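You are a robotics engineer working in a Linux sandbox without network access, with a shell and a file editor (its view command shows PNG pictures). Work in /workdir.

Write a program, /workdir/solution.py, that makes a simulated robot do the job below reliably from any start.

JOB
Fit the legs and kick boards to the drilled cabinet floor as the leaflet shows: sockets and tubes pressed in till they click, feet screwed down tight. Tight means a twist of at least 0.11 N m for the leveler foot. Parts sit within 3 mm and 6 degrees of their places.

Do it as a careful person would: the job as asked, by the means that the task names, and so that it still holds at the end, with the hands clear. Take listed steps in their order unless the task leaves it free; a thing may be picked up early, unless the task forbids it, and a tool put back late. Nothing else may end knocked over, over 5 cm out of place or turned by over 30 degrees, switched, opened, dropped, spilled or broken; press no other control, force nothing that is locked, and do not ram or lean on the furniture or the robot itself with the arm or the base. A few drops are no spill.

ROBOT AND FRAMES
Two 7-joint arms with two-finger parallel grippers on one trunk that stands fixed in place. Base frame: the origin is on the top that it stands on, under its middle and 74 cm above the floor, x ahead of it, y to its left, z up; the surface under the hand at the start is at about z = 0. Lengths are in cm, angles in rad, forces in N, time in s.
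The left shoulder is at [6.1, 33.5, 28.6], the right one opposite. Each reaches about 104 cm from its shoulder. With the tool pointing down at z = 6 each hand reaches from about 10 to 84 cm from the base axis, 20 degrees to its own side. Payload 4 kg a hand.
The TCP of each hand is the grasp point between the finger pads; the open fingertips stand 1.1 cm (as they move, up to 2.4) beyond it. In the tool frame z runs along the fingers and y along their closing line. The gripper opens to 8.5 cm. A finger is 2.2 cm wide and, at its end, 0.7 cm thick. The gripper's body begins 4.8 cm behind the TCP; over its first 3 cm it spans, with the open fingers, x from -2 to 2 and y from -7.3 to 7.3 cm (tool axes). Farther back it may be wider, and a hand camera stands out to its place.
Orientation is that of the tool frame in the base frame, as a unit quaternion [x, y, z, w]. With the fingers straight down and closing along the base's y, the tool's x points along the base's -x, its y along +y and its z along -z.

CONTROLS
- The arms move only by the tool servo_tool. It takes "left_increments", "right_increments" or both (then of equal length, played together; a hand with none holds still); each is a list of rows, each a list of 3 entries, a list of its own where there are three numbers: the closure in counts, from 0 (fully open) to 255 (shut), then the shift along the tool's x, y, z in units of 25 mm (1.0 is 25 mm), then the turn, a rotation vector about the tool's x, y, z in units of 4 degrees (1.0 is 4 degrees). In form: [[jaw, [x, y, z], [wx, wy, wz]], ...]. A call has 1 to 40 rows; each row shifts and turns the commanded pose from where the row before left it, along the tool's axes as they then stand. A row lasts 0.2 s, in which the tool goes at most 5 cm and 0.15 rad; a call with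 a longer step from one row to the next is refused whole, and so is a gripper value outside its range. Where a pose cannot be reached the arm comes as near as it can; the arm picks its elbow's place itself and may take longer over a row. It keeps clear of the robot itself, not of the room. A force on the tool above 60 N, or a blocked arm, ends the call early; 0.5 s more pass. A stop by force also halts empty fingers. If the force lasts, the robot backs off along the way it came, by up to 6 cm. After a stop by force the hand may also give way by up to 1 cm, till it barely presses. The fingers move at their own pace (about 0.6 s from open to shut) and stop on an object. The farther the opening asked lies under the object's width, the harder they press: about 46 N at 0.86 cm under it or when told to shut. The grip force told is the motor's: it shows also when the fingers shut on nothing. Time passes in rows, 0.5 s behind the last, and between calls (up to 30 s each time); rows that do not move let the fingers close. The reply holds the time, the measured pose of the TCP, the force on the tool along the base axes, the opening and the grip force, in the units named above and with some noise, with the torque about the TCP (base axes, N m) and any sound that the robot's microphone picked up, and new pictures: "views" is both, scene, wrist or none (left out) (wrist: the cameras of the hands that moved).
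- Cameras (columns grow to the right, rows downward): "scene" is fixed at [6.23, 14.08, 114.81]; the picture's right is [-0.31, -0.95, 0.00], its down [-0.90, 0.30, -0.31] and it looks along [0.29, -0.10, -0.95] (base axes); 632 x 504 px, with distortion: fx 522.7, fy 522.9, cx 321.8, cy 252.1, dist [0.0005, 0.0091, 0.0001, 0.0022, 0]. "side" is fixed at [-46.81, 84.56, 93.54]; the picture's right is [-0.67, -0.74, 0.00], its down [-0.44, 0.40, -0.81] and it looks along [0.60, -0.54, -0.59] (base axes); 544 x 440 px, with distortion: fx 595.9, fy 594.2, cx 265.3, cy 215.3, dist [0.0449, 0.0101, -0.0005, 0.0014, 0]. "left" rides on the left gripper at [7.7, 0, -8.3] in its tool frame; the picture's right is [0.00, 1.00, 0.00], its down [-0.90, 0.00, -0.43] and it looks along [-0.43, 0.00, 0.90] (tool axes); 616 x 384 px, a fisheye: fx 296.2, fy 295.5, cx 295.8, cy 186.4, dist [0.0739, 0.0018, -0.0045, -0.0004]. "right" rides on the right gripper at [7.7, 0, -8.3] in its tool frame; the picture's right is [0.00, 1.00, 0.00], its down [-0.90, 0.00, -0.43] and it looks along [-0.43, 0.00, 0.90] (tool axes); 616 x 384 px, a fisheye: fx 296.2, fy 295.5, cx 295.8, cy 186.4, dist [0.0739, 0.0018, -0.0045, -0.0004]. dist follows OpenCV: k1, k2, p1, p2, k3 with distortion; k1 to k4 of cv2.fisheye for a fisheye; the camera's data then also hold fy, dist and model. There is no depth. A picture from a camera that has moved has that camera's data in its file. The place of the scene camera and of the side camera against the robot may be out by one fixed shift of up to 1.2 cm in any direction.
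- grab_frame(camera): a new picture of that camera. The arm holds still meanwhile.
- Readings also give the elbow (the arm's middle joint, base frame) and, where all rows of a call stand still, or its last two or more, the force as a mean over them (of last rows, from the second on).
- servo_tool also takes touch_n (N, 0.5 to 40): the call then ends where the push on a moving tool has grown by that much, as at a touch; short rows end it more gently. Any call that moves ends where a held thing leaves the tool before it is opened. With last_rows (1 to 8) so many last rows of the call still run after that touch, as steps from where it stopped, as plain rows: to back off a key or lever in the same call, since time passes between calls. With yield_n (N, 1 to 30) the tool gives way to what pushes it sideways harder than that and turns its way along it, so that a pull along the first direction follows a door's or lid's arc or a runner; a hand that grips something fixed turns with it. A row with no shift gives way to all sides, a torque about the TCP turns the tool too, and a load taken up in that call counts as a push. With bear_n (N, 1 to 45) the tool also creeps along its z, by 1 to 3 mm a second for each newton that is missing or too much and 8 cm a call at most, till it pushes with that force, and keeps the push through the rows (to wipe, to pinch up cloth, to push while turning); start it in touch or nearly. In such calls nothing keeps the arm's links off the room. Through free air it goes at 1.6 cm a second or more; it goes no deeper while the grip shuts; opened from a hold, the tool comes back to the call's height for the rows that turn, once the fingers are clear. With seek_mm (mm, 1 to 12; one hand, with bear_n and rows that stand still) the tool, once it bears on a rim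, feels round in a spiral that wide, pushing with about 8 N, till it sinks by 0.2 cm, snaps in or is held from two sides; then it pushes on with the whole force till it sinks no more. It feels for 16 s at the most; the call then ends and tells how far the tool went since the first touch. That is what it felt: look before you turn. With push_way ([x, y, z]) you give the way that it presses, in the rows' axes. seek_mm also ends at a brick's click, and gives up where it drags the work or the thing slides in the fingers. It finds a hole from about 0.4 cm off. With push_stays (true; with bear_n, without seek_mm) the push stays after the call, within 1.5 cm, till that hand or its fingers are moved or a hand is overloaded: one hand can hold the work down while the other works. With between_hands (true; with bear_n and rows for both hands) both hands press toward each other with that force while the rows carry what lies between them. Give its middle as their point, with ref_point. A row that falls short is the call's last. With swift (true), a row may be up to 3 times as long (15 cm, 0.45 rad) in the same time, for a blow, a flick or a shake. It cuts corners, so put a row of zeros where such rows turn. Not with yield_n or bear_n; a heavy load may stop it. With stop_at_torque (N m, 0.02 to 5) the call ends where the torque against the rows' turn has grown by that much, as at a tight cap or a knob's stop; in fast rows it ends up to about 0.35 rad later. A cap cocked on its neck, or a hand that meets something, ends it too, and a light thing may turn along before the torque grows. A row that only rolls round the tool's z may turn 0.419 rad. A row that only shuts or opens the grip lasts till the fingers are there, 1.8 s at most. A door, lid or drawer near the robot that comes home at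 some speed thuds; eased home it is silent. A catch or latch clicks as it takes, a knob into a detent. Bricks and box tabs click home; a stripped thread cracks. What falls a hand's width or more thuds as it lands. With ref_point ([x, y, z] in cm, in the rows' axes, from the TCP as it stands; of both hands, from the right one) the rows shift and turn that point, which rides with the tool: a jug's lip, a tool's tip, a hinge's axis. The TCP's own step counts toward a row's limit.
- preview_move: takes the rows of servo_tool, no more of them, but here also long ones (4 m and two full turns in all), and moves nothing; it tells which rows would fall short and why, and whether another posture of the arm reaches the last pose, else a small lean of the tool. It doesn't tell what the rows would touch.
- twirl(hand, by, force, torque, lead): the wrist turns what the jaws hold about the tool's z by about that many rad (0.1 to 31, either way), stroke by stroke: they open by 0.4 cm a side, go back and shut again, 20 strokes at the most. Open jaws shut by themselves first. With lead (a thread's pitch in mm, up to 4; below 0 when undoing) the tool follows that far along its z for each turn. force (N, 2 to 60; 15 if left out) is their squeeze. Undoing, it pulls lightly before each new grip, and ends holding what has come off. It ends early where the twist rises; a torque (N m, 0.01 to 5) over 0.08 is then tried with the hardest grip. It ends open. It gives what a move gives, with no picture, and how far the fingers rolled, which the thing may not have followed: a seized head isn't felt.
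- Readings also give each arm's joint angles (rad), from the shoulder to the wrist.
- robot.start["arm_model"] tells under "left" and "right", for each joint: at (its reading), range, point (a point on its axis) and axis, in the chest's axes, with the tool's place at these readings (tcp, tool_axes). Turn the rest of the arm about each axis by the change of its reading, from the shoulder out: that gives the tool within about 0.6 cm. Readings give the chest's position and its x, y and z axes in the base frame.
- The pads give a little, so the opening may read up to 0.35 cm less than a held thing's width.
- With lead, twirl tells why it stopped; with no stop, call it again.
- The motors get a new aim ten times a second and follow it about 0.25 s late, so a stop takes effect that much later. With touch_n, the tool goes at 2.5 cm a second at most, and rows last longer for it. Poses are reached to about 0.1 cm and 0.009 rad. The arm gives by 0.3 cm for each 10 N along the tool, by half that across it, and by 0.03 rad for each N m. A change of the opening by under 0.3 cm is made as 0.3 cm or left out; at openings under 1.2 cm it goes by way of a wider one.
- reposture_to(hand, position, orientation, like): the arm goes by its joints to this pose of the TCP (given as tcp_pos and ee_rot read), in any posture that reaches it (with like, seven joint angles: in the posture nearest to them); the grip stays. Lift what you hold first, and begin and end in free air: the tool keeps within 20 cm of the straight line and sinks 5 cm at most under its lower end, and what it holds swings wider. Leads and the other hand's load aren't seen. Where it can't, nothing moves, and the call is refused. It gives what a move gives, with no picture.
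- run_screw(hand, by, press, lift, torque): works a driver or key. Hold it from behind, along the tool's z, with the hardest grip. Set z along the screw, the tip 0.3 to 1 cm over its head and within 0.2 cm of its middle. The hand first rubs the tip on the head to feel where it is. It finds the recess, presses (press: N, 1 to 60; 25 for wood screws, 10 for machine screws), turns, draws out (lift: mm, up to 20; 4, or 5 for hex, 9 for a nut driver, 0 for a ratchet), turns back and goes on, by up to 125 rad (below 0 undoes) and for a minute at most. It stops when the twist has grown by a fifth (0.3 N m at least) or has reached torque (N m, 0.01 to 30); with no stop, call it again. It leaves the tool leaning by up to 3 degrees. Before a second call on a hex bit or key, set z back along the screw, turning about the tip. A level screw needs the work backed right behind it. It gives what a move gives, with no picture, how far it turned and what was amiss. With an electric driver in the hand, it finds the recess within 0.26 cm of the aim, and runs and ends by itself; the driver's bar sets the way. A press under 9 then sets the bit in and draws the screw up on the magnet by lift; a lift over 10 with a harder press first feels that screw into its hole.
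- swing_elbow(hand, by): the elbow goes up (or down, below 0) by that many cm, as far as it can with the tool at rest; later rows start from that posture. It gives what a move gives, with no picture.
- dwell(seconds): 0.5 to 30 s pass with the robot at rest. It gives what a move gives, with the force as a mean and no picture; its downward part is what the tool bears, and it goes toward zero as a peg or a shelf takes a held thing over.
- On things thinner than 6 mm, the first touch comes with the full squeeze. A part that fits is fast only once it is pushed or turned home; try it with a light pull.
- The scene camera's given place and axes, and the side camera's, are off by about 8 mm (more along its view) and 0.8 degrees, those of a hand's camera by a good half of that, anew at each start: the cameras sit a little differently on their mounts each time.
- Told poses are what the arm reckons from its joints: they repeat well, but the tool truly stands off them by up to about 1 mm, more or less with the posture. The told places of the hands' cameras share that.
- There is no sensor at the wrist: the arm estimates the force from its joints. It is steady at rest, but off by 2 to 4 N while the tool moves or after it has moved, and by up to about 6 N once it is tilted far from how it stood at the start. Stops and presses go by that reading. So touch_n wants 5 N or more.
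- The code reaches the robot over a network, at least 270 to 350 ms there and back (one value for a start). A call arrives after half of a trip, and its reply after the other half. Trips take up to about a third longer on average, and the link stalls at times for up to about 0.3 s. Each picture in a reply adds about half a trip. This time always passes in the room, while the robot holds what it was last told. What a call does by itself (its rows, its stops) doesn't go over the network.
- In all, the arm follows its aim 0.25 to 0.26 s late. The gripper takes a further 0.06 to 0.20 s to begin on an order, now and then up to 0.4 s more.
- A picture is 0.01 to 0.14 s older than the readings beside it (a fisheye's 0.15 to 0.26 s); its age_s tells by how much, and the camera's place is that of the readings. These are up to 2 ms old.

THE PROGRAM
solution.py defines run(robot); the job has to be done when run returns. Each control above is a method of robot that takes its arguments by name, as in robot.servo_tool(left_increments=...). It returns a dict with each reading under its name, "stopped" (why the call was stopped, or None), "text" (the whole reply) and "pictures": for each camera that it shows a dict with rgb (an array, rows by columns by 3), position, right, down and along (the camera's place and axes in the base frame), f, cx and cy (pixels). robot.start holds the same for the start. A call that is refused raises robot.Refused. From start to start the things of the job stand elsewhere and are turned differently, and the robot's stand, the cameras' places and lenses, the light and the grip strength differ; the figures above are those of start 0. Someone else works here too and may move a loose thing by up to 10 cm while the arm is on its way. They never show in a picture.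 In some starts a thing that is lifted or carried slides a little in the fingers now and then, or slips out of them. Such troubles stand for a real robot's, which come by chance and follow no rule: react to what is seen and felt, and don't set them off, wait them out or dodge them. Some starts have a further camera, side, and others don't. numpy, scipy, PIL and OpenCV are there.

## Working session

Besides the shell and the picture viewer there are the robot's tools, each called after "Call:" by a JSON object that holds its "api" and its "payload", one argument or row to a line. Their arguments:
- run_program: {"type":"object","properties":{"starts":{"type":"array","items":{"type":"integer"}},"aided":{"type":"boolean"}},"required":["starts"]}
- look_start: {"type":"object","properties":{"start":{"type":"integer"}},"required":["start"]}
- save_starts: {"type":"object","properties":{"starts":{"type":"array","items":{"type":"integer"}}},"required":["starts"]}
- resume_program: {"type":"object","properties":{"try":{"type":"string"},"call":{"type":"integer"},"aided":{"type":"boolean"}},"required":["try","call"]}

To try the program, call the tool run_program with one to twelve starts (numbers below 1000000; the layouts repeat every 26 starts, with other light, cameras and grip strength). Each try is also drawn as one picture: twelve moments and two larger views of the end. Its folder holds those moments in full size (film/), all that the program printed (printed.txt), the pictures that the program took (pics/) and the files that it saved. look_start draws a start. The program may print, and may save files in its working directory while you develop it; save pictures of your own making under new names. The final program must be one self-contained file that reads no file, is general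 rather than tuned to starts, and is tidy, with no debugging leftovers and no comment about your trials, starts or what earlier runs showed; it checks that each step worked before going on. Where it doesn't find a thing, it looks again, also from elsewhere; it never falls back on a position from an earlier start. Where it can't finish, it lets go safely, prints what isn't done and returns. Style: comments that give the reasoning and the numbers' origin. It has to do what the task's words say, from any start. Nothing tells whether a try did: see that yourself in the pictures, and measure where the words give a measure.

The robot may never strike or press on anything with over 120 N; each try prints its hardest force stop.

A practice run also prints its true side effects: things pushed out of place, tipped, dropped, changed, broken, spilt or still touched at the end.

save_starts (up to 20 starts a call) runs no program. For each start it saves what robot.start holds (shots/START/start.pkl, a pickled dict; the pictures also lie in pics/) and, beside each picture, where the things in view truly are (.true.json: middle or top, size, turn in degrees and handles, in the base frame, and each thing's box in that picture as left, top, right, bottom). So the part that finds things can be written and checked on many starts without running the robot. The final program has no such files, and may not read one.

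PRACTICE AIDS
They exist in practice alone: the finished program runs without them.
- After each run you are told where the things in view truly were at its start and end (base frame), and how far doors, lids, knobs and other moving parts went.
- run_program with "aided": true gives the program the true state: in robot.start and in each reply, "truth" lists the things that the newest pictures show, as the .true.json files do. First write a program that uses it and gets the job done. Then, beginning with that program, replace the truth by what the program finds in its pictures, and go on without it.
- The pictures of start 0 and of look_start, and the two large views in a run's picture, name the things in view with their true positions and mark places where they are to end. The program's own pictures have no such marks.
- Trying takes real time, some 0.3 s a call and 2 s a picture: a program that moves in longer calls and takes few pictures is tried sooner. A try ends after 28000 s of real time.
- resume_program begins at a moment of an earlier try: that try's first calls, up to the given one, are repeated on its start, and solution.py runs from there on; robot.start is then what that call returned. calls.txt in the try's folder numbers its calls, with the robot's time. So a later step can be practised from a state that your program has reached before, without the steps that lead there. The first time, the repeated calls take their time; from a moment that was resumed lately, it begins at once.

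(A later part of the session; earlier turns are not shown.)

```bash
cd /workdir && cat src/p7*
```

```text
# ======================================================================== the job

# The leaflet's fifth step has both the short board and the connector. The board goes first: its clips
# then have only the tubes to find, and the connector slides down over the two boards' ends.
ORDER = ("socket", "tube", "long board", "short board", "connector", "foot")
CLICKING = ("socket", "tube")
# A twist of 0.1 N m leaves a foot 12 degrees short of the end of its thread and 0.22 brings it there;
# much more only turns the loose floor on the table.
SNUG, TIGHT = 0.1, 0.25


class Job(Bench):
    """The leaflet's steps."""

    steps = 0                        # how many have gone into fitting the present part

    def run(self):
        try:
            self.survey()
            self.assemble()
            if not self.inspect():
                self.assemble()
        except Setback as trouble:
            print(f"Giving up: {trouble}.")
        self.finish()

    def missing(self, kind):
        return len(SEATS[kind]) - sum(part.home for part in self.fitted(kind))

    def assemble(self):
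        """Fit one kind after another, looking again after each setback, till a part takes too many steps."""
        counts, troubled = collections.Counter(), False
        while kind := next(filter(self.missing, ORDER), None):
            self.steps = counts[kind, self.missing(kind)] = counts[kind, self.missing(kind)] + 1
            if self.steps > 16:
                raise Setback(f"a {kind} cannot be fitted")
            try:
                if troubled:
                    self.recover()
                troubled = False
                self.step(kind)
            except Setback as trouble:
                print(f"Setback: {trouble}.")
                troubled = True

    def step(self, kind):
        """Do the next thing toward fitting a kind."""
        for arm in self.arms:
            if arm.load:
                return self.carry_on(arm, kind)
        for part in self.fitted(kind):
            if not part.home:
                return self.secure(part)
        for tube in self.loose("tube"):
            if kind == "tube":
                self.check_ends(tube)
        plan = kind == "long board" and self.make_way() or self.choose(kind)
        tool = self.come_for(plan)
        if tool is None:
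            return None
        if plan.put is None:
            return self.shove(plan, tool)
        self.pick_up(plan, tool)
        if plan.goal.seat is None:
            return self.set_down(plan.arm, plan.goal, plan.put)
        return self.insert(plan.arm, plan.goal.seat, plan.put)

    def inspect(self):
        """Look at the finished work; true if all that can be seen of it shows in its place."""
        views = self.look_over(place(self.floor.pose) + 6 * Z, 36)
        if not self.follow_floor(views):
            raise Setback("the finished work is not to be seen")
        for part in self.fitted():
            if part.kind not in CLICKING:
                over = self.over_seat(part, views)
                part.home = over is not None and over < 0.3 and self.askew(part) < 4 * DEG
        return all(part.home for part in self.parts)

    def finish(self):
        """Put down what is still held, take the hands clear, and tell what is not done."""
        for arm in self.arms:
            for action in (self.back_off, self.put_away, self.unload, self.park):
                try:
                    action(arm)
                except Setback as trouble:
                    print(f"In clearing up: {trouble}.")
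        left = [f"{self.missing(kind)} x {kind}" for kind in ORDER if self.missing(kind)]
        print(f"Not fitted: {', '.join(left)}." if left else "All parts are fitted.")

    # ---------------------------------------------------------------- planning

    def spots(self, part, shun=None):
        """Places to set a part down: the floor's middle, and then bare table in good reach, well off what it shuns."""
        cells = CELLS[::6, ::6].reshape(-1, 2)
        points = np.c_[cells, np.ones(len(cells))]
        solids = solids_of(self.things(part)) + self.blocks + POST + COLUMNS["left"] + COLUMNS["right"]
        room = np.min([solid.distance(points) for solid in solids], 0)
        # With the fingers down, a hand reaches from 28 to 70 cm from its shoulder's axis.
        out = np.array([length(cells - arm.chain.points[0, :2]) for arm in self.arms])
        reach = np.minimum(np.minimum(out - 30, 66 - out), 5).clip(-10)
        worth = np.minimum(room, 10) + reach.max(0) + 0.3 * reach.min(0) - length(points - part.middle()) / 20
        worth[(self.inland(cells) < 8) | (room < 5) | (cells[:, 0] < 8)] = -np.inf
        if shun:
            worth[shun.body().distance(points) < (8 if shun is self.floor else 20)] = -np.inf
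        spots = [] if shun else [place(self.floor.pose @ shift([0, 0, FLOOR_TOP]))]
        while len(spots) < 7 and np.isfinite(worth.max()):
            spots.append(points[worth.argmax()] * [1, 1, 0])
            worth[length(points - spots[-1]) < 12] = -np.inf
        return spots

    def planner(self, gone=(), come=()):
        """A planner for the bench as it is, or as it will be when some things have gone and others come."""
        return Planner(self.arms, lambda arm, part: self.obstacles(arm, part, *gone, parked=True) + solids_of(come))

    def choose(self, kind):
        """A plan that fits a part of a kind; else one that sets it down handier, shoves it or clears round it."""
        planner, parts, seats = self.planner(), self.loose(kind), self.seats(kind)
        if not parts:
            raise Setback(f"a {kind} is not to be seen")
        plan = planner.direct(parts, seats)
        for part in parts:
            plan = plan or planner.staged(part, seats, self.spots(part))
        for part in parts:
            plan = plan or planner.shoved(part, self.inland)
        for part in parts:
            plan = plan or self.clear_round(part)
        if not plan:                 # it may not be there, or not as it seems
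            for part in parts:
                self.miss(part)
            raise Setback(f"no hand gets at a {kind}")
        return planner.smoothed(plan) if plan.put else plan

    def clear_round(self, part):
        """A plan that sets a part's neighbour aside: one that alone bars the way to it, else the nearest."""
        def distance(other):
            return part.body().distance(other.points()).min()

        def bars(other):
            planner = self.planner([other])
            return planner.best(part, part, [part], False) or planner.shoved(part, self.inland)

        loose = [other for kind in ORDER for other in self.loose(kind) if other is not part]
        near = sorted((other for other in loose if distance(other) < 15), key=distance)
        plans = (self.planner().staged(other, self.seats(other.kind), self.spots(other, part))
                 for other in itertools.chain(filter(bars, near), near))
        return next(filter(None, plans), None)

    def make_way(self):
        """A plan that sets aside a part which no hand would get at once the boards stand, if there is one."""
        now = self.planner()
        later = self.planner([board for kind in BOARDS for board in self.loose(kind)],
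                             [seat for kind in BOARDS for seat in self.seats(kind)])
        for part in self.loose("connector") + self.loose("foot"):
            seats = self.seats(part.kind)
            if not later.direct([part], seats) and not later.staged(part, seats, self.spots(part)):
                plan = now.staged(part, seats, self.spots(part, self.floor), later)
                if plan:
                    return now.smoothed(plan)
        return None

    # ---------------------------------------------------------------- handling loose parts

    def go_over(self, arm, stand, by):
        """Travel to that far over a stand."""
        q = stand.q
        for share in (0.25, 0.5, 0.75, 1):
            q = arm.chain.follow(q, shift(share * by * away(stand.tool)) @ stand.tool, 4)
        self.go(arm, q)

    def descend(self, arm, tool):
        """Bring the hand down to a pose, feeling for anything in its way."""
        arm.exactly(shift(3.5 * away(tool)) @ tool)
        arm.line(tool, 0.5, touch_n=TOUCH + 2)
        if apart(arm.tool, tool)[0] > 0.3:
            raise Setback(f"the hand has met something on its way to a {self.focus.kind}")

    def let_go(self, arm, opening):
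        arm.load = None
        arm.fingers(opening)
        arm.line(shift(LIFT * away(arm.tool)) @ arm.aim, 2.0)

    def come_for(self, plan):
        """Bring the hand over a loose part and look at it from close by.

        Gives the planned tool pose for the part as it now shows, or None if that calls for a new plan.
        """
        arm, part, before = plan.arm, plan.part, plan.part.pose
        self.focus = part
        part.tried.append(plan.pick.tool)
        arm.fingers(plan.pick.opening or LOOK_OPENING)
        self.go_over(arm, plan.pick, LIFT)
        self.expect(part, [self.look(arm)])
        # A round part's spin about its own axis means nothing.
        tool = (swung(before, part.pose, part.kind) if part.kind in ROUND else part.pose @ inv(before)) @ plan.pick.tool
        distance, angle = apart(tool, plan.pick.tool)
        if distance > 1.0 or angle > 10 * DEG:
            part.tried.pop()
            return None
        return tool

    def pick_up(self, plan, tool):
        arm, part = plan.arm, plan.part
        self.descend(arm, tool)
        arm.fingers(0)
        if arm.width < 0.6:
            self.miss(part)
        # Good grips read within 0.1 cm, but the face that the connector lies on is hard to tell.
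        if abs(arm.width - plan.grip.width) > (0.7 if part.kind == "connector" and not plan.grip.fits else 0.22):
            raise Setback(f"the fingers have not got a {part.kind} as they should")
        # Closing, the fingers bring the part to their middle and square with their pads.
        arm.load, arm.hold = part, centred(inv(arm.tool) @ part.pose, inv(tool) @ part.pose)
        part.offered = 0
        arm.rise(LIFT)

    def shove(self, plan, tool):
        """Slide a part with shut fingertips, which come down about 0.9 cm behind it, or else on top of it."""
        arm, part = plan.arm, plan.part
        way = (plan.goal.middle() - part.middle()) * [1, 1, 0]
        arm.fingers(0)
        self.descend(arm, tool)
        if arm.tips() < part.points()[:, 2].max():
            arm.line(shift(way + 0.9 * unit(way)) @ tool, 0.5, touch_n=TOUCH + 4)
            arm.line(shift(-0.9 * unit(way)) @ arm.aim)
        else:                        # the pads grip better than the table, as long as they keep pressing
            arm.line(shift(-1.5 * Z) @ tool, 0.15, touch_n=TOUCH)
            arm.bear(TOUCH + 2, 4)
            arm.bear(TOUCH + 2, math.ceil(length(way) / 0.7), way)
        part.pose = shift((place(arm.tool) - place(tool)) * [1, 1, 0]) @ part.pose
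        self.let_go(arm, 0)
        self.review(part.middle())

    def refit_load(self, arm, view):
        """See how the load sits in the fingers: as it was taken, unless it has clearly slid. False if in doubt.

        Left free, the fit trades depth and pitch against each other by 0.2 cm and 3 degrees, so the freer
        fits have handicaps. A load that is rightly known scores 0.4 or more.
        """
        part, cover, found = arm.load, self.cover(arm.load), []
        for slide, pitch, reach, handicap in ((0.05, 0.012, 8, 0), (0.5, 0.012, 12, 0.1), (1.0, 0.012, 25, 0.1),
                                              (0.5, 0.1, 12, 0.2)):
            guess = Thing(part.kind, part.pose)
            guess.score = fit(guess, [view], cover, [0.1 + slide, 0.08, slide, 0.01, pitch, 0.01], arm.tool, reach)
            if length(guess.middle() - part.middle()) < 0.9:
                found.append((guess.score - handicap, guess))
        best = max(found, key=lambda find: find[0], default=(0, Thing(part.kind, part.pose)))[1]
        part.score, part.pose, arm.hold = best.score, best.pose, inv(arm.tool) @ best.pose
        return part.score > 0.37

    def tool_for(self, arm, goal):
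        """The tool pose that has the load at a goal."""
        if arm.load.kind in ROUND:
            return swung(arm.load.pose, goal, arm.load.kind) @ arm.tool
        return goal @ inv(arm.hold)

    def probe(self, arm, tool, start, end):
        """Feel downward from `start` over a tool pose to `end` over it; gives how far over it the tool stops."""
        arm.exactly(shift(start * Z) @ tool)
        arm.line(shift(end * Z) @ tool, 0.15, touch_n=TOUCH)
        return arm.tool[2, 3] - tool[2, 3]

    def set_down(self, arm, goal, stand):
        """Lower the load till it touches and let go; if that is not where it should, it has to be found anew."""
        part = self.focus = arm.load
        self.go_over(arm, stand, 4)
        known = self.refit_load(arm, self.look(arm))
        tool = self.tool_for(arm, goal.pose)
        if arm.line(shift(Z) @ tool, 0.5, touch_n=TOUCH + 4):
            arm.line(shift(-1.5 * Z) @ tool, 0.15, touch_n=TOUCH)
        part.lost = not known or abs(arm.tool[2, 3] - tool[2, 3]) > 0.5
        self.let_go(arm, stand.opening if known else FULL_OPENING)
        if part.lost:
            raise Setback(f"a {part.kind} has been set down by feel")

    # ---------------------------------------------------------------- fitting

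    def target(self, kind, seat, view):
        """Where a part is to go, by a picture of the place: the connector where the boards truly meet."""
        pose = self.floor.pose @ seat
        if kind == "connector":
            boards = [board for board in self.fitted() if board.kind in BOARDS]
            for board in boards:
                fit(board, [view], self.cover(board), [0.1, 0.1, 0.02, 0.003, 0, 0.01], reach=4)
            normals = np.array([board.pose[:2, 1] for board in boards])
            pose[:2, 3] = np.linalg.solve(normals, (normals * [place(board.pose)[:2] for board in boards]).sum(1))
            for board in boards:     # a channel has 0.1 cm of play each way, of which a board's end may take some
                along = carry(inv(board.pose), [place(pose)])[0, 0]
                gap = abs(along) - SHAPES[board.kind][0].half[0] - 0.9
                pose[:3, 3] += board.pose[:3, 0] * np.sign(along) * max(0.1 - gap, 0) / 2
        return pose

    def enter(self, arm, seat):
        """Bring the load into the mouth of its seat; gives the tool pose that has it home.

        Where it lands on the rim, it is lifted, looked at again and tried a little to one side after
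        another: dragged over the rim, a long part would turn between the fingers.
        """
        kind, entry = arm.load.kind, ENTRY[arm.load.kind]
        depth = 0.4 if kind in ROUND else 1.5        # a board that has only one clip on a tube gives by 1 cm
        sides, limit = ring(6)[[0, 2, 4, 1, 3, 5]], entry - depth
        for i, aside in enumerate((0 * Z, 0 * Z, *(0.13 * sides), *(0.27 * sides))):
            view = self.check_floor(arm)
            if not self.refit_load(arm, view) and self.steps < 6:     # in the end a try is better than none
                arm.load.offered = 2
                raise Setback(f"a {kind} does not show in the fingers as it was taken")
            tool = shift(aside) @ self.tool_for(arm, self.target(kind, seat, view))
            if kind == "foot" and i == 0:
                # Its stem sinks only 0.3 cm, so the rim's height is felt first, off to the side of a
                # finger, where the touch cannot tilt the foot.
                limit = self.probe(arm, tool @ shift(1.2 * Y), entry + 0.5, entry - 0.5) - 0.15
                arm.rise(0.7)
            over = self.probe(arm, tool, entry + 0.5, entry - depth - 0.6)
            if over < limit:
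                return tool
            arm.rise(entry + 0.7 - over)
        raise Setback(f"a {kind} does not go in")

    def insert(self, arm, seat, stand):
        """Bring the load to its seat, and home as far as that goes with the grip that it is held in."""
        part = self.focus = arm.load
        proud, clicks = PROUD.get(part.kind, 0), arm.clicks
        part.offered += 1
        self.go_over(arm, stand, ENTRY[part.kind] - proud + 2)
        tool = self.enter(arm, seat)
        if not arm.stopped:
            arm.line(shift((proud - 0.4 * (part.kind != "connector")) * Z) @ tool, 0.4, touch_n=TOUCH + 2)
        if part.kind in CLICKING:
            part.home = self.click_in(arm, clicks)
        elif arm.tool[2, 3] - tool[2, 3] > proud + 0.3:
            arm.bear(12, 8)
        part.seat, part.pose = seat, shift(proud * (part.kind == "foot") * Z) @ self.floor.pose @ seat
        part.bore = 0.0
        self.let_go(arm, stand.opening)
        view = self.check_floor(arm)
        if not part.home:
            part.home = self.confirm(part, view) < 0.15 and part.kind in BOARDS

    def click_in(self, arm, clicks):
        """Push down harder and harder, up to the 45 N that a push fit may take; true once a click is heard."""
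        for force in (35, 45):
            if arm.clicks == clicks:
                arm.bear(force, 5)
        return arm.clicks > clicks

    def confirm(self, part, view):
        """How far a part that has been put in its place stands over its seat."""
        over = self.over_seat(part, [view])
        if over is None:
            part.lost = True
            raise Setback(f"a {part.kind} has not stayed in its place")
        if part.kind == "tube":
            self.read_ends(part, view)
            if part.tilt() > 90:
                part.seat = None
                raise Setback("a tube stands in its socket upside down")
        return over

    def askew(self, part):
        """By what angle a fitted part is turned out of its seat."""
        return 0 if part.kind in ROUND else abs(heading(inv(self.floor.pose @ part.seat) @ part.pose))

    def reach_for(self, part, ways, plays):
        """Bring the handier hand over a fitted part, for one of the grips; gives the arm and its tool pose there."""
        self.focus = part
        stands = [(found.cost + way.cost, found, arm) for way in ways for arm in self.arms
                  if (found := stand(arm, way, part, self.obstacles(arm, part, parked=True), plays))]
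        if not stands:
            raise Setback(f"no hand gets at a {part.kind}")
        _, found, arm = min(stands, key=lambda option: option[0])
        arm.fingers(max(found.opening, LOOK_OPENING))
        self.go_over(arm, found, LIFT)
        before = part.middle()
        self.confirm(part, self.check_floor(arm))
        if arm.opening != found.opening:
            arm.fingers(found.opening)
        return arm, shift(part.middle() - before) @ found.tool

    def secure(self, part):
        """Bring a part that is in its place home for good."""
        if part.kind == "foot":
            self.screw(part)
        elif part.kind == "connector":
            self.close_up(part)
        else:
            self.press(part)
        part.home = True

    def press(self, part):
        """Push a part down with the fingertips, which also feel how high it stands."""
        top, opening = height(part.kind), 2.4 * (part.kind == "socket")      # one tip on each side of its bore
        ways = [grip([0, 0, top + 1], opening, AROUND[::2], pitch, 0, abs(pitch) / 20) for pitch in (0, -25, 25)]
        arm, tool = self.reach_for(part, ways, (0,))
        clicks = arm.clicks
        self.probe(arm, tool, 1.0, -4.0)
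        if part.kind not in CLICKING:
            arm.bear(20, 8)
        elif not self.click_in(arm, clicks):         # the force reading may flatter: 1.5 cm of give are 50 N
            down = inv(arm.aim) @ shift(-0.15 * Z) @ arm.aim
            with contextlib.suppress(Setback):
                arm.rows([down] * 10 + [inv(down)] * 10)
        part.home = arm.clicks > clicks and part.kind in CLICKING
        seat = self.floor.pose @ part.seat
        over = arm.tips() - seat[2, 3] - top
        arm.rise(LIFT)
        if over > 0.25 and not part.home:
            raise Setback(f"a {part.kind} does not go down")
        part.pose = seat

    def close_up(self, connector):
        """Slide both boards home in the connector's channels, which squares it.

        Each mm between a board's end and the core lets the connector turn by 2.5 degrees more.
        """
        if connector.pose[2, 3] - (self.floor.pose @ connector.seat)[2, 3] > 0.15:
            self.press(connector)
        for board in self.fitted(BOARDS[0]) + self.fitted(BOARDS[1]):
            arm, tool = self.reach_for(board, [way for way in grips(board.kind) if way.cost < 2], PUT_PLAYS)
            opening = arm.opening
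            self.descend(arm, tool)
            arm.fingers(0)
            arm.line(shift(0.45 * unit(place(connector.pose) - place(board.pose))) @ arm.aim, 0.1, touch_n=TOUCH + 6)
            self.let_go(arm, opening)

    def screw(self, foot):
        """Screw down a foot that lies on its tube, with the tool on its axis and the fingertips over the boards."""
        arm, tool = self.reach_for(foot, [grip([0, 0, 2.7], 4.8, AROUND, 0, 0.65, 0)], PUT_PLAYS)
        self.descend(arm, tool)
        # Run down gently, since the end of the thread comes at speed, and only then pull tight. A call
        # lasts a minute at most; the thread's three turns are 19 rad.
        left, torque, tight = 23.0, SNUG, False
        while left > 0.5 and not tight:
            risen = arm.twirl(left, torque)
            left -= max(abs(arm.rolled), 0.5)
            tight, torque = risen and torque == TIGHT, TIGHT if risen else SNUG
        arm.rise(LIFT)
        foot.pose = self.floor.pose @ foot.seat
        over = self.confirm(foot, self.check_floor(arm))
        if over > PROUD["foot"] - 0.2:       # its thread has not taken: it lies cocked and is to be put in anew
            foot.seat = None
        if over > 0.25 or not tight:
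            raise Setback("a foot is not screwed down")

    # ---------------------------------------------------------------- after a setback

    def back_off(self, arm):
        """Free a hand of what it pinches without carrying it, and take it up."""
        with contextlib.suppress(Setback):
            if not arm.load and arm.opening == 0 and arm.width > 0.6:
                arm.fingers(min(arm.width + 1, FULL_OPENING))
            if arm.tool[2, 3] < 30:
                arm.line(shift(LIFT * (Z if arm.load else away(arm.tool))) @ arm.tool, 2.0)

    def recover(self):
        """Get the hands clear, then see how things stand; a load is not swung about for that without need."""
        for arm in self.arms:
            self.back_off(arm)
        self.parts = [part for part in self.parts if not part.lost]
        if self.floor.lost or not any(arm.load for arm in self.arms):
            self.review(self.focus.middle() + self.arms[0].dice.uniform(-3, 3, 3))

    def carry_on(self, arm, kind):
        """Bring a part that is still in the fingers to a seat once more, if it is due, or else put it away."""
        part, way, planner = arm.load, held(arm), self.planner()
        found = [(put.cost, put, goal.seat) for goal in self.seats(kind)
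                 if part.kind == kind and part.offered < 2 and (put := planner.stand(arm, way, goal, part, PUT_PLAYS))]
        if not found:
            return self.put_away(arm)
        _, put, seat = min(found, key=lambda option: option[0])
        return self.insert(arm, seat, put)

    def put_away(self, arm):
        """Set the load, if any, down anywhere that the hand can as it holds it."""
        if not arm.load:
            return None
        part, way, planner, hand = arm.load, held(arm), self.planner(), arm.hand_balls()
        # For choice it is to lie still; else it is let go as it hangs, just over the table.
        lowest = min((carry(arm.tool, hand[:, :3])[:, 2] - hand[:, 3]).min() - 0.5, part.lowest())
        rests = [layings(part.kind, tilt) for tilt in RESTS[part.kind]]
        rests.append(spun(shift(-part.middle() * [1, 1, 0] - lowest * Z) @ part.pose, part.kind, 8))
        for poses, spot in itertools.product(rests, self.spots(part, self.floor)):
            for goal in (Thing(part.kind, shift(spot) @ pose) for pose in poses):
                if planner.fits(goal, part) and (put := planner.stand(arm, way, goal, part, PUT_PLAYS)):
                    return self.set_down(arm, goal, put)
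        return self.unload(arm)

    def unload(self, arm):
        """As a last resort, lower the load, if any, straight down till it touches, and let go."""
        if part := arm.load:
            arm.line(shift(-(part.lowest() + 1) * Z) @ arm.tool, 0.5, touch_n=TOUCH)
            self.focus, part.lost = part, True
            self.let_go(arm, min(arm.width + 2, FULL_OPENING))
            raise Setback(f"a {part.kind} has been let down where it was")


def swung(before, after, kind):
    """The least motion that brings a round part's axis and middle from one pose to another."""
    axis = np.cross(before[:3, 2], after[:3, 2])
    swing = turn(unit(axis), math.atan2(length(axis), before[:3, 2] @ after[:3, 2]))
    return shift(Thing(kind, after).middle()) @ swing @ shift(-Thing(kind, before).middle())


def centred(measured, planned):
    """A part's pose in the tool frame: along the pads as measured, across them as planned."""
    change = measured @ inv(planned)
    pitch = Rotation.from_matrix(change[:3, :3]).as_rotvec()[1]
    return shift(place(change) * [1, 0, 1]) @ turn(Y, pitch) @ planned


def run(robot):
    Job(robot).run()
```

```bash
cd /workdir && cat src/p6*
```

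```text
# ======================================================================== keeping track of the bench

LOOK_OPENING = 4.2                   # fingers that are shut further hide the middle of the picture


def camera_on(point, bearing, slant, distance):
    """A camera that looks at a point, leaning toward the bearing by `slant` degrees (below 0: away)."""
    return (flat(*point[:2], bearing, point[2]) @ turn(Y, -slant * DEG) @ turn(X, math.pi)
            @ turn(Z, math.pi / 2) @ shift([0, 0, -distance]))


class Bench:
    """What is where, as the hand cameras have seen it."""

    def __init__(self, robot):
        self.robot = robot
        self.arms = [Arm(robot, "left"), Arm(robot, "right")]
        self.floor, self.racks, self.leaflet, self.parts = None, None, None, []
        # What is in the way but has no model. Till the table's place is known, that is all ahead up to
        # the leaflet's height, and all to the left up to the tripod's.
        self.blocks = [box(22, 120, -120, 120, 0, 29), box(-60, 17, 55, 120, 0, 48)]
        self.misses = []             # parts that were not there when a hand came for them
        self.focus = None            # the thing last worked on

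    def other(self, arm):
        return self.arms[arm is self.arms[0]]

    def fitted(self, kind=None):
        return [part for part in self.parts if part.seat is not None and kind in (None, part.kind)]

    def loose(self, kind):
        return [part for part in self.parts if part.seat is None and part.kind == kind]

    def seats(self, kind):
        """The free seats of a kind, as things in the poses in which they are let go."""
        free = [seat for seat in SEATS[kind] if not any(part.seat is seat for part in self.parts)]
        return [Thing(kind, self.floor.pose @ seat @ shift(PROUD.get(kind, 0) * Z), seat) for seat in free]

    def inland(self, points):
        """How far points lie inside the table's edge."""
        local = (points[..., None, :2] - place(self.racks.pose)[:2]) @ self.racks.pose[:2, :2] - TABLE
        along = unit(np.roll(TABLE, -1, 0) - TABLE)
        return (along[:, 0] * local[..., 1] - along[:, 1] * local[..., 0]).min(-1)

    def things(self, *but):
        return [thing for thing in (self.floor, self.racks, self.leaflet, *self.parts) if thing and thing not in but]

    def obstacles(self, arm, *but, parked=False):
        other = self.other(arm)
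        return (POST + [BEHIND_POST] + COLUMNS[other.side] + other.solids(other.parked if parked else other.q)
                + self.blocks + solids_of(self.things(*but, arm.load)))

    def cover(self, *but):
        return hiding(self.things(*but))

    def park(self, arm):
        if np.abs(arm.q - arm.parked).max() > 0.2:
            arm.travel(arm.parked, self.obstacles(arm))

    def go(self, arm, q):
        self.park(self.other(arm))
        arm.travel(q, self.obstacles(arm))

    # ---------------------------------------------------------------- looking

    def look(self, arm):
        return View(self.robot.grab_frame(camera=arm.side)["pictures"][arm.side], arm, self.arms)

    def look_from(self, arms, cameras):
        """A list with a picture from the handiest of the camera poses (the first for choice), if any can be had."""
        tools, ways = np.array(cameras) @ inv(CAMERA), []
        for arm in arms:
            solids = self.obstacles(arm, parked=True)
            q, cost = arm.postures(tools, solids)
            cost[arm.hand_gaps(tools, arm.hand_balls(), solids) < 2] = np.inf
            ways += [(cost[i] + i / len(cost), arm, q[i]) for i in np.flatnonzero(np.isfinite(cost))]
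        for _, arm, q in sorted(ways, key=lambda way: way[0])[:3]:
            with contextlib.suppress(NoWay):
                self.go(arm, q)
                return [self.look(arm)]
        return []

    def sweep(self, arm, astray=0):
        """Four pictures from 45 cm that cover an arm's half of the bench; `astray` cm off the usual places."""
        side, views = 1 if arm.side == "left" else -1, []
        for x, y, bearing in ((27, 54, 150), (38, 42, 10), (42, 12, -30), (16, 12, -110)):
            eye = [x, side * y, 45] + astray * arm.dice.uniform([-1, -1, -1], [1, 1, 0])
            views += self.look_from([arm], [camera_on(eye, side * (bearing + more) * DEG, slant, 0)
                                            for slant in (0, 10) for more in (0, -20, 20)])
        return views

    def look_over(self, point, distance, but=None):
        """Three pictures of a place from different sides, for choice with the fingers straight down."""
        views, cover = [], self.cover(but, self.floor, self.racks) + POST
        for bearing in (0, 120, 240):
            cameras = [camera_on(point, (bearing + more) * DEG, slant, distance + back) for back in (0, 6, 12)
                       for slant in (-25, -35, -12) for more in (0, 20, -20, 40, -40)]
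            cameras.sort(key=lambda camera: any(solid.hides(place(camera), point[None])[0] for solid in cover))
            views += self.look_from(self.arms, cameras)
        return views

    def circle(self, arm):
        """Three pictures of the floor with the hand turned differently, which tell how its camera sits."""
        middle, views = place(self.floor.pose @ shift([0, 0, FLOOR_TOP])), []
        bearing = math.atan2(*(middle - arm.chain.points[0])[1::-1])
        for aside in (-75, 0, 75):
            views += self.look_from([arm], [camera_on(middle, bearing + (aside + more) * DEG, 0, 32) @ shift([0, 3, 0])
                                            for more in (0, 15, -15, 30, -30)])
        return views

    def survey(self):
        """Look over the whole bench, calibrate both hand cameras on the floor, and find everything."""
        for arm in self.arms:        # up and back first: the hands may start just over the leaflet
            back = unit((arm.chain.points[0] - place(arm.tool)) * [1, 1, 0])
            with contextlib.suppress(Setback):
                arm.line(shift(6 * back + max(0, 35 - arm.tool[2, 3]) * Z) @ arm.tool, 4)
        views = []
        for astray in (0, 8, 8, 8):
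            views += self.sweep(self.arms[1], astray) + self.sweep(self.arms[0], astray)
            if self.find_floor(views) and self.find_furniture(views):
                break
        else:
            raise Setback("the cabinet floor, the racks and the leaflet are not all to be seen")
        views += self.circle(self.arms[0]) + self.circle(self.arms[1])
        self.find_floor(views)
        self.find_furniture(views)
        for fallen in (False, True):
            self.find_parts(views, fallen)

    def find_floor(self, views):
        """Find the cabinet floor wherever it lies, if it shows; its front is the side with the blue label."""
        mounts, found = {arm: arm.mount for arm in self.arms}, []
        for pose in guesses("floor", np.eye(4), np.arange(0, 180, 5) * DEG, views, [], 2):
            floor = Thing("floor", pose)
            for reach in (14, 5):
                score = fit(floor, views, [], [2, 2, 0, 0, 0, 0.1], reach=reach, mounts=self.arms)
            found.append((score, floor, [arm.mount for arm in self.arms]))
            for arm in self.arms:
                arm.mount = mounts[arm]
        score, floor, mounts = max(found, key=lambda find: find[0], default=(0, None, None))
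        if score < (0.3 if self.fitted() else 0.4):
            return False
        for arm, mount in zip(self.arms, mounts):
            arm.mount = mount
        self.floor = self.floor or Thing("floor", floor.pose)

        def likeness(pose):
            self.move_floor(pose)
            label = carry(pose, [(x, y, FLOOR_TOP) for x in range(-2, 6) for y in (-8, -7, -6, -5)])
            return (shade(label, views, [], lambda view: view.tint("label"))
                    + support([edges(part, view, self.cover(part), 3) for part in self.fitted() for view in views]))

        self.move_floor(max(spun(floor.pose, "floor", 2), key=likeness))
        return True

    def find_furniture(self, views):
        """Find the racks, which tell where the table is, and the leaflet on it; true if both show."""
        def find(kind, yaws, flips, where):
            things = [Thing(kind, pose) for guess in guesses(kind, np.eye(4), yaws * DEG, views, [], 3, where)
                      for pose in spun(guess, kind, flips)]
            for thing, reach in itertools.product(things, (14, 6)):
                thing.score = fit(thing, views, [], [3, 3, 0, 0, 0, 0.15], reach=reach)
            return max((thing for thing in things if thing.score > 0.45), key=lambda thing: thing.score, default=None)

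        self.racks = find("racks", np.arange(0, 180, 5), 2, True) or self.racks
        if self.racks:
            yaws = heading(self.racks.pose) / DEG % 360 + np.arange(-30, 31, 5)
            self.leaflet = find("leaflet", yaws, 1, self.inland(CELLS) > 5) or self.leaflet
        if self.leaflet:
            self.blocks = [solid.moved(self.racks.pose) for solid in FIXTURES]
        return bool(self.leaflet)

    def odds(self, thing):
        """What speaks against a find: a hand has looked there in vain, or it is far from where the part was lost."""
        far = length((self.focus.middle() - thing.middle())[:2]) if self.focus and self.focus.kind == thing.kind else 0
        vain = sum(miss.kind == thing.kind and length(miss.middle() - thing.middle()) < 2 for miss in self.misses)
        return 0.6 ** vain * np.interp(far, (20, 40), (1, 0.6))

    def miss(self, part):
        """Note that a part is not where it seemed, or not as it seemed."""
        self.focus, part.lost = part, True
        self.misses.append(part)

    def find_parts(self, views, fallen):
        """Find the parts that are not known yet, on the table but not behind the leaflet; gives them."""
        behind = carry(inv(self.leaflet.pose), np.dstack([CELLS, 0 * CELLS[..., 0]]))
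        where, fresh = (self.inland(CELLS) > -3) & ((behind[..., 0] < 0) | (np.abs(behind[..., 1]) > 21)), []
        for kinds in (BOARDS, ("connector", *ROUND)):
            wanted = [kind for kind in kinds for _ in range(len(self.seats(kind)) - len(self.loose(kind)))]
            hints = ([landed(self.focus, self.things()), *self.seats(self.focus.kind)]
                     if self.focus and self.focus.kind in wanted else [])
            found = search(wanted, views, self.things(), where, fallen, hints, self.odds) if wanted else []
            self.parts += found
            fresh += found
        for part in fresh:           # the connector's ends look alike, but it topples with its top outward
            if part.kind == "connector" and self.focus:
                outward = self.focus.pose[:3, 2] + 0.2 * (part.middle() - self.focus.middle()) * [1, 1, 0] + 2 * Z
                part.pose = part.pose @ (END_OVER["connector"] if part.pose[:3, 2] @ outward < 0 else np.eye(4))
        for part, view in itertools.product(fresh, views):
            if part.kind == "tube" and unit(place(view.pose) - part.middle()) @ part.pose[:3, 2] > 0.7:
                self.read_ends(part, view)
        return fresh

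    def follow_floor(self, views):
        """Find the floor, with what is fitted to it, near where it was; true if it is there.

        The fit is free to take up the arm's own error, so that it holds for this hand as it stands.
        """
        floor, riders = self.floor, self.fitted()
        known = flat(*place(floor.pose)[:2], heading(floor.pose))
        found = [(0.45, known)]      # right fits score 0.63 to 0.88, partly right ones up to 0.52
        for reach, far in ((8, 0.3), (20, 1.5), (45, 3.0)):
            self.move_floor(known)
            spread, cover = [far, far, 0.1, 0.003, 0.003, far / 25], self.cover(floor, *riders)
            found.append((fit(floor, views, cover, spread, reach=reach, riders=riders), floor.pose))
            if found[-1][0] > 0.62:
                break
        floor.score, pose = max(found, key=lambda find: find[0])
        self.move_floor(pose)
        return pose is not known

    def check_floor(self, arm):
        """Take a picture from where a hand stands, by which the floor is found anew."""
        view = self.look(arm)
        if not self.follow_floor([view]):
            self.focus, self.floor.lost = self.floor, True
            raise Setback("the cabinet floor is not where it was")
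        return view

    def move_floor(self, pose):
        change = pose @ inv(self.floor.pose)
        for thing in (self.floor, *self.fitted()):
            thing.pose = change @ thing.pose

    def shown(self, thing, views):
        """Those of the views that would show most of a thing where it is thought to be."""
        points, cover = thing.points(), self.cover(thing, *self.fitted())
        return [view for view in best_views(thing, views, cover)
                if view.shows(points, cover).mean() > 0.7 and length(place(view.pose) - thing.middle()) < 60]

    def review(self, point):
        """Look again at a place, and over the whole bench while something is missing."""
        for arm in self.arms:
            if not arm.load and arm.width < LOOK_OPENING:
                arm.fingers(LOOK_OPENING + 1)
        views = self.look_over(point * [1, 1, 0] + 2 * Z, 36)
        for wider in (False, True, False, True, False):
            if wider:
                views += self.sweep(self.arms[1], 8) + self.sweep(self.arms[0], 8)
            if self.shown(self.floor, views) or self.floor.lost:
                self.floor.lost = not self.follow_floor(views) and not self.find_floor(views)
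            for part in [part for part in self.parts if part.seat is None]:
                seen = self.shown(part, views)
                if len(seen) > 1 and all(arm.load is not part for arm in self.arms) and not self.refit_part(part, seen):
                    self.parts.remove(part)
            for part in self.find_parts(views, True):
                views += self.study(part)
            if not self.floor.lost and len(self.parts) == sum(map(len, SEATS.values())):
                break
        if self.floor.lost:
            raise Setback("the cabinet floor is not to be seen")

    def study(self, part):
        """Look at a new find from close by, to tell how it lies or that it is none; gives the pictures."""
        views = self.look_over(part.middle(), 30 if part.kind in BOARDS else 22, part)
        if views and not self.refit_part(part, views, True):
            self.parts.remove(part)
            self.misses.append(part)
            return views
        for seat in self.seats(part.kind):       # a part that has slipped at its seat may have dropped into it
            if length((part.middle() - seat.middle()) * [1, 1, 0.15]) < 0.6 and part.tilt() < 10:
                part.seat = seat.seat
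        return views

    def over_seat(self, part, views):
        """How far a fitted part stands over its seat; None if it is not there."""
        seat, cover, found = self.floor.pose @ part.seat, self.cover(part), []
        play = 0.04 if part.kind in ROUND else 0.1
        for up in np.arange(0, PROUD.get(part.kind, 0.6) + 0.1, 0.6):
            part.pose = shift(up * Z) @ seat
            spread = [play, play, 0.3, 0.01, 0.01, 0.1 if part.kind == "connector" else 0.02]
            found.append((fit(part, views, cover, spread), part.pose))
        part.score, part.pose = max(found, key=lambda find: find[0])
        return part.pose[2, 3] - seat[2, 3] if part.score > LIKELY else None

    def refit_part(self, part, views, fallen=False):
        """Find a loose part near where it was, in pictures from close by; true if it is there."""
        known = self.things(part)
        found = settle(part.kind, [part.pose], views, known, 8)
        if found.score < SURE:       # it may be further off than its edges are looked for
            found = settle(part.kind, [found.pose, *(shift(0.8 * ring(6)) @ part.pose)], views, known, 8)
        found = resolve(found, views, known, fallen, 8)
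        part.score = found.score
        if found.score < LIKELY:
            return False
        part.pose = found.pose
        if part.kind == "tube":
            for view in views[:3]:
                self.read_ends(part, view)
        return True

    def expect(self, part, views):
        """Refit a loose part that a hand has come for."""
        if not self.refit_part(part, views):
            self.miss(part)
            raise Setback(f"a {part.kind} is not where it was")

    def read_ends(self, tube, view):
        """Add what a picture tells of which end of a tube is open; its pose has that end at the top.

        Seen at a slant, a bore darkens by 0.16 or more from its far lip toward the eye, whatever the
        light; the closed end by 0.04 at most.
        """
        cover = self.cover(tube)
        for sign, shown in ((1, tube.pose), (-1, tube.pose @ END_OVER["tube"])):
            eye = carry(inv(shown), [place(view.pose)])[0] - 9.1 * Z
            end = shown @ flat(0, 0, math.atan2(eye[1], eye[0]), 9.1)
            if (unit(eye)[2] > 0.45 and view.shows(carry(end, 1.1 * ring(12)), cover).mean() > 0.9
                    and shade(carry(end, 0.9 * ring(12)), [view], [], lambda view: view.tint("table")) < 0.05):
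                light = [shade(carry(end, [(x, y, 0) for y in (-0.3, 0, 0.3)]), [view], [], lambda view: view.light)
                         for x in (0.6, 0.3, 0, -0.3, -0.6, -0.8, -1.0)]
                darkening = max(light[3:]) - min(light[:3])
                tube.bore += sign * (22 / length(eye)) ** 2 * np.clip(darkening - 0.12, -0.12, 0.4)
        if tube.bore < 0:
            tube.pose, tube.bore = tube.pose @ END_OVER["tube"], -tube.bore

    def check_ends(self, tube):
        """Look at the ends of a tube, as far as a hand camera gets to see them, till they are known."""
        for ends, turns in (((1, 0), (0, -20, 20, -35, 35)), ((1,), (20, -20, 0, 35, -35)),
                            ((0,), (-20, 20, 0, -35, 35))):
            if tube.bore >= 0.2:
                return
            self.focus, cover, cameras = tube, self.cover(tube) + POST, []
            for slant, more, distance, end in itertools.product((50, 40, 33), turns, (22, 30, 17), ends):
                out = tube.pose[:3, 2] * (2 * end - 1)
                rim = carry(tube.pose, 1.2 * ring(8) + 9.1 * end * Z)
                camera = camera_on(rim.mean(0), math.atan2(out[1], out[0]) + more * DEG, -slant, distance)
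                if -camera[:3, 2] @ out > 0.5 and not any(solid.hides(place(camera), rim).any() for solid in cover):
                    cameras.append(camera)
            views = self.look_from(self.arms, cameras) if cameras else []
            if views:
                self.expect(tube, views)
        tube.bore = max(tube.bore, 0.2)              # go by the best guess: the wrong end will not click
```

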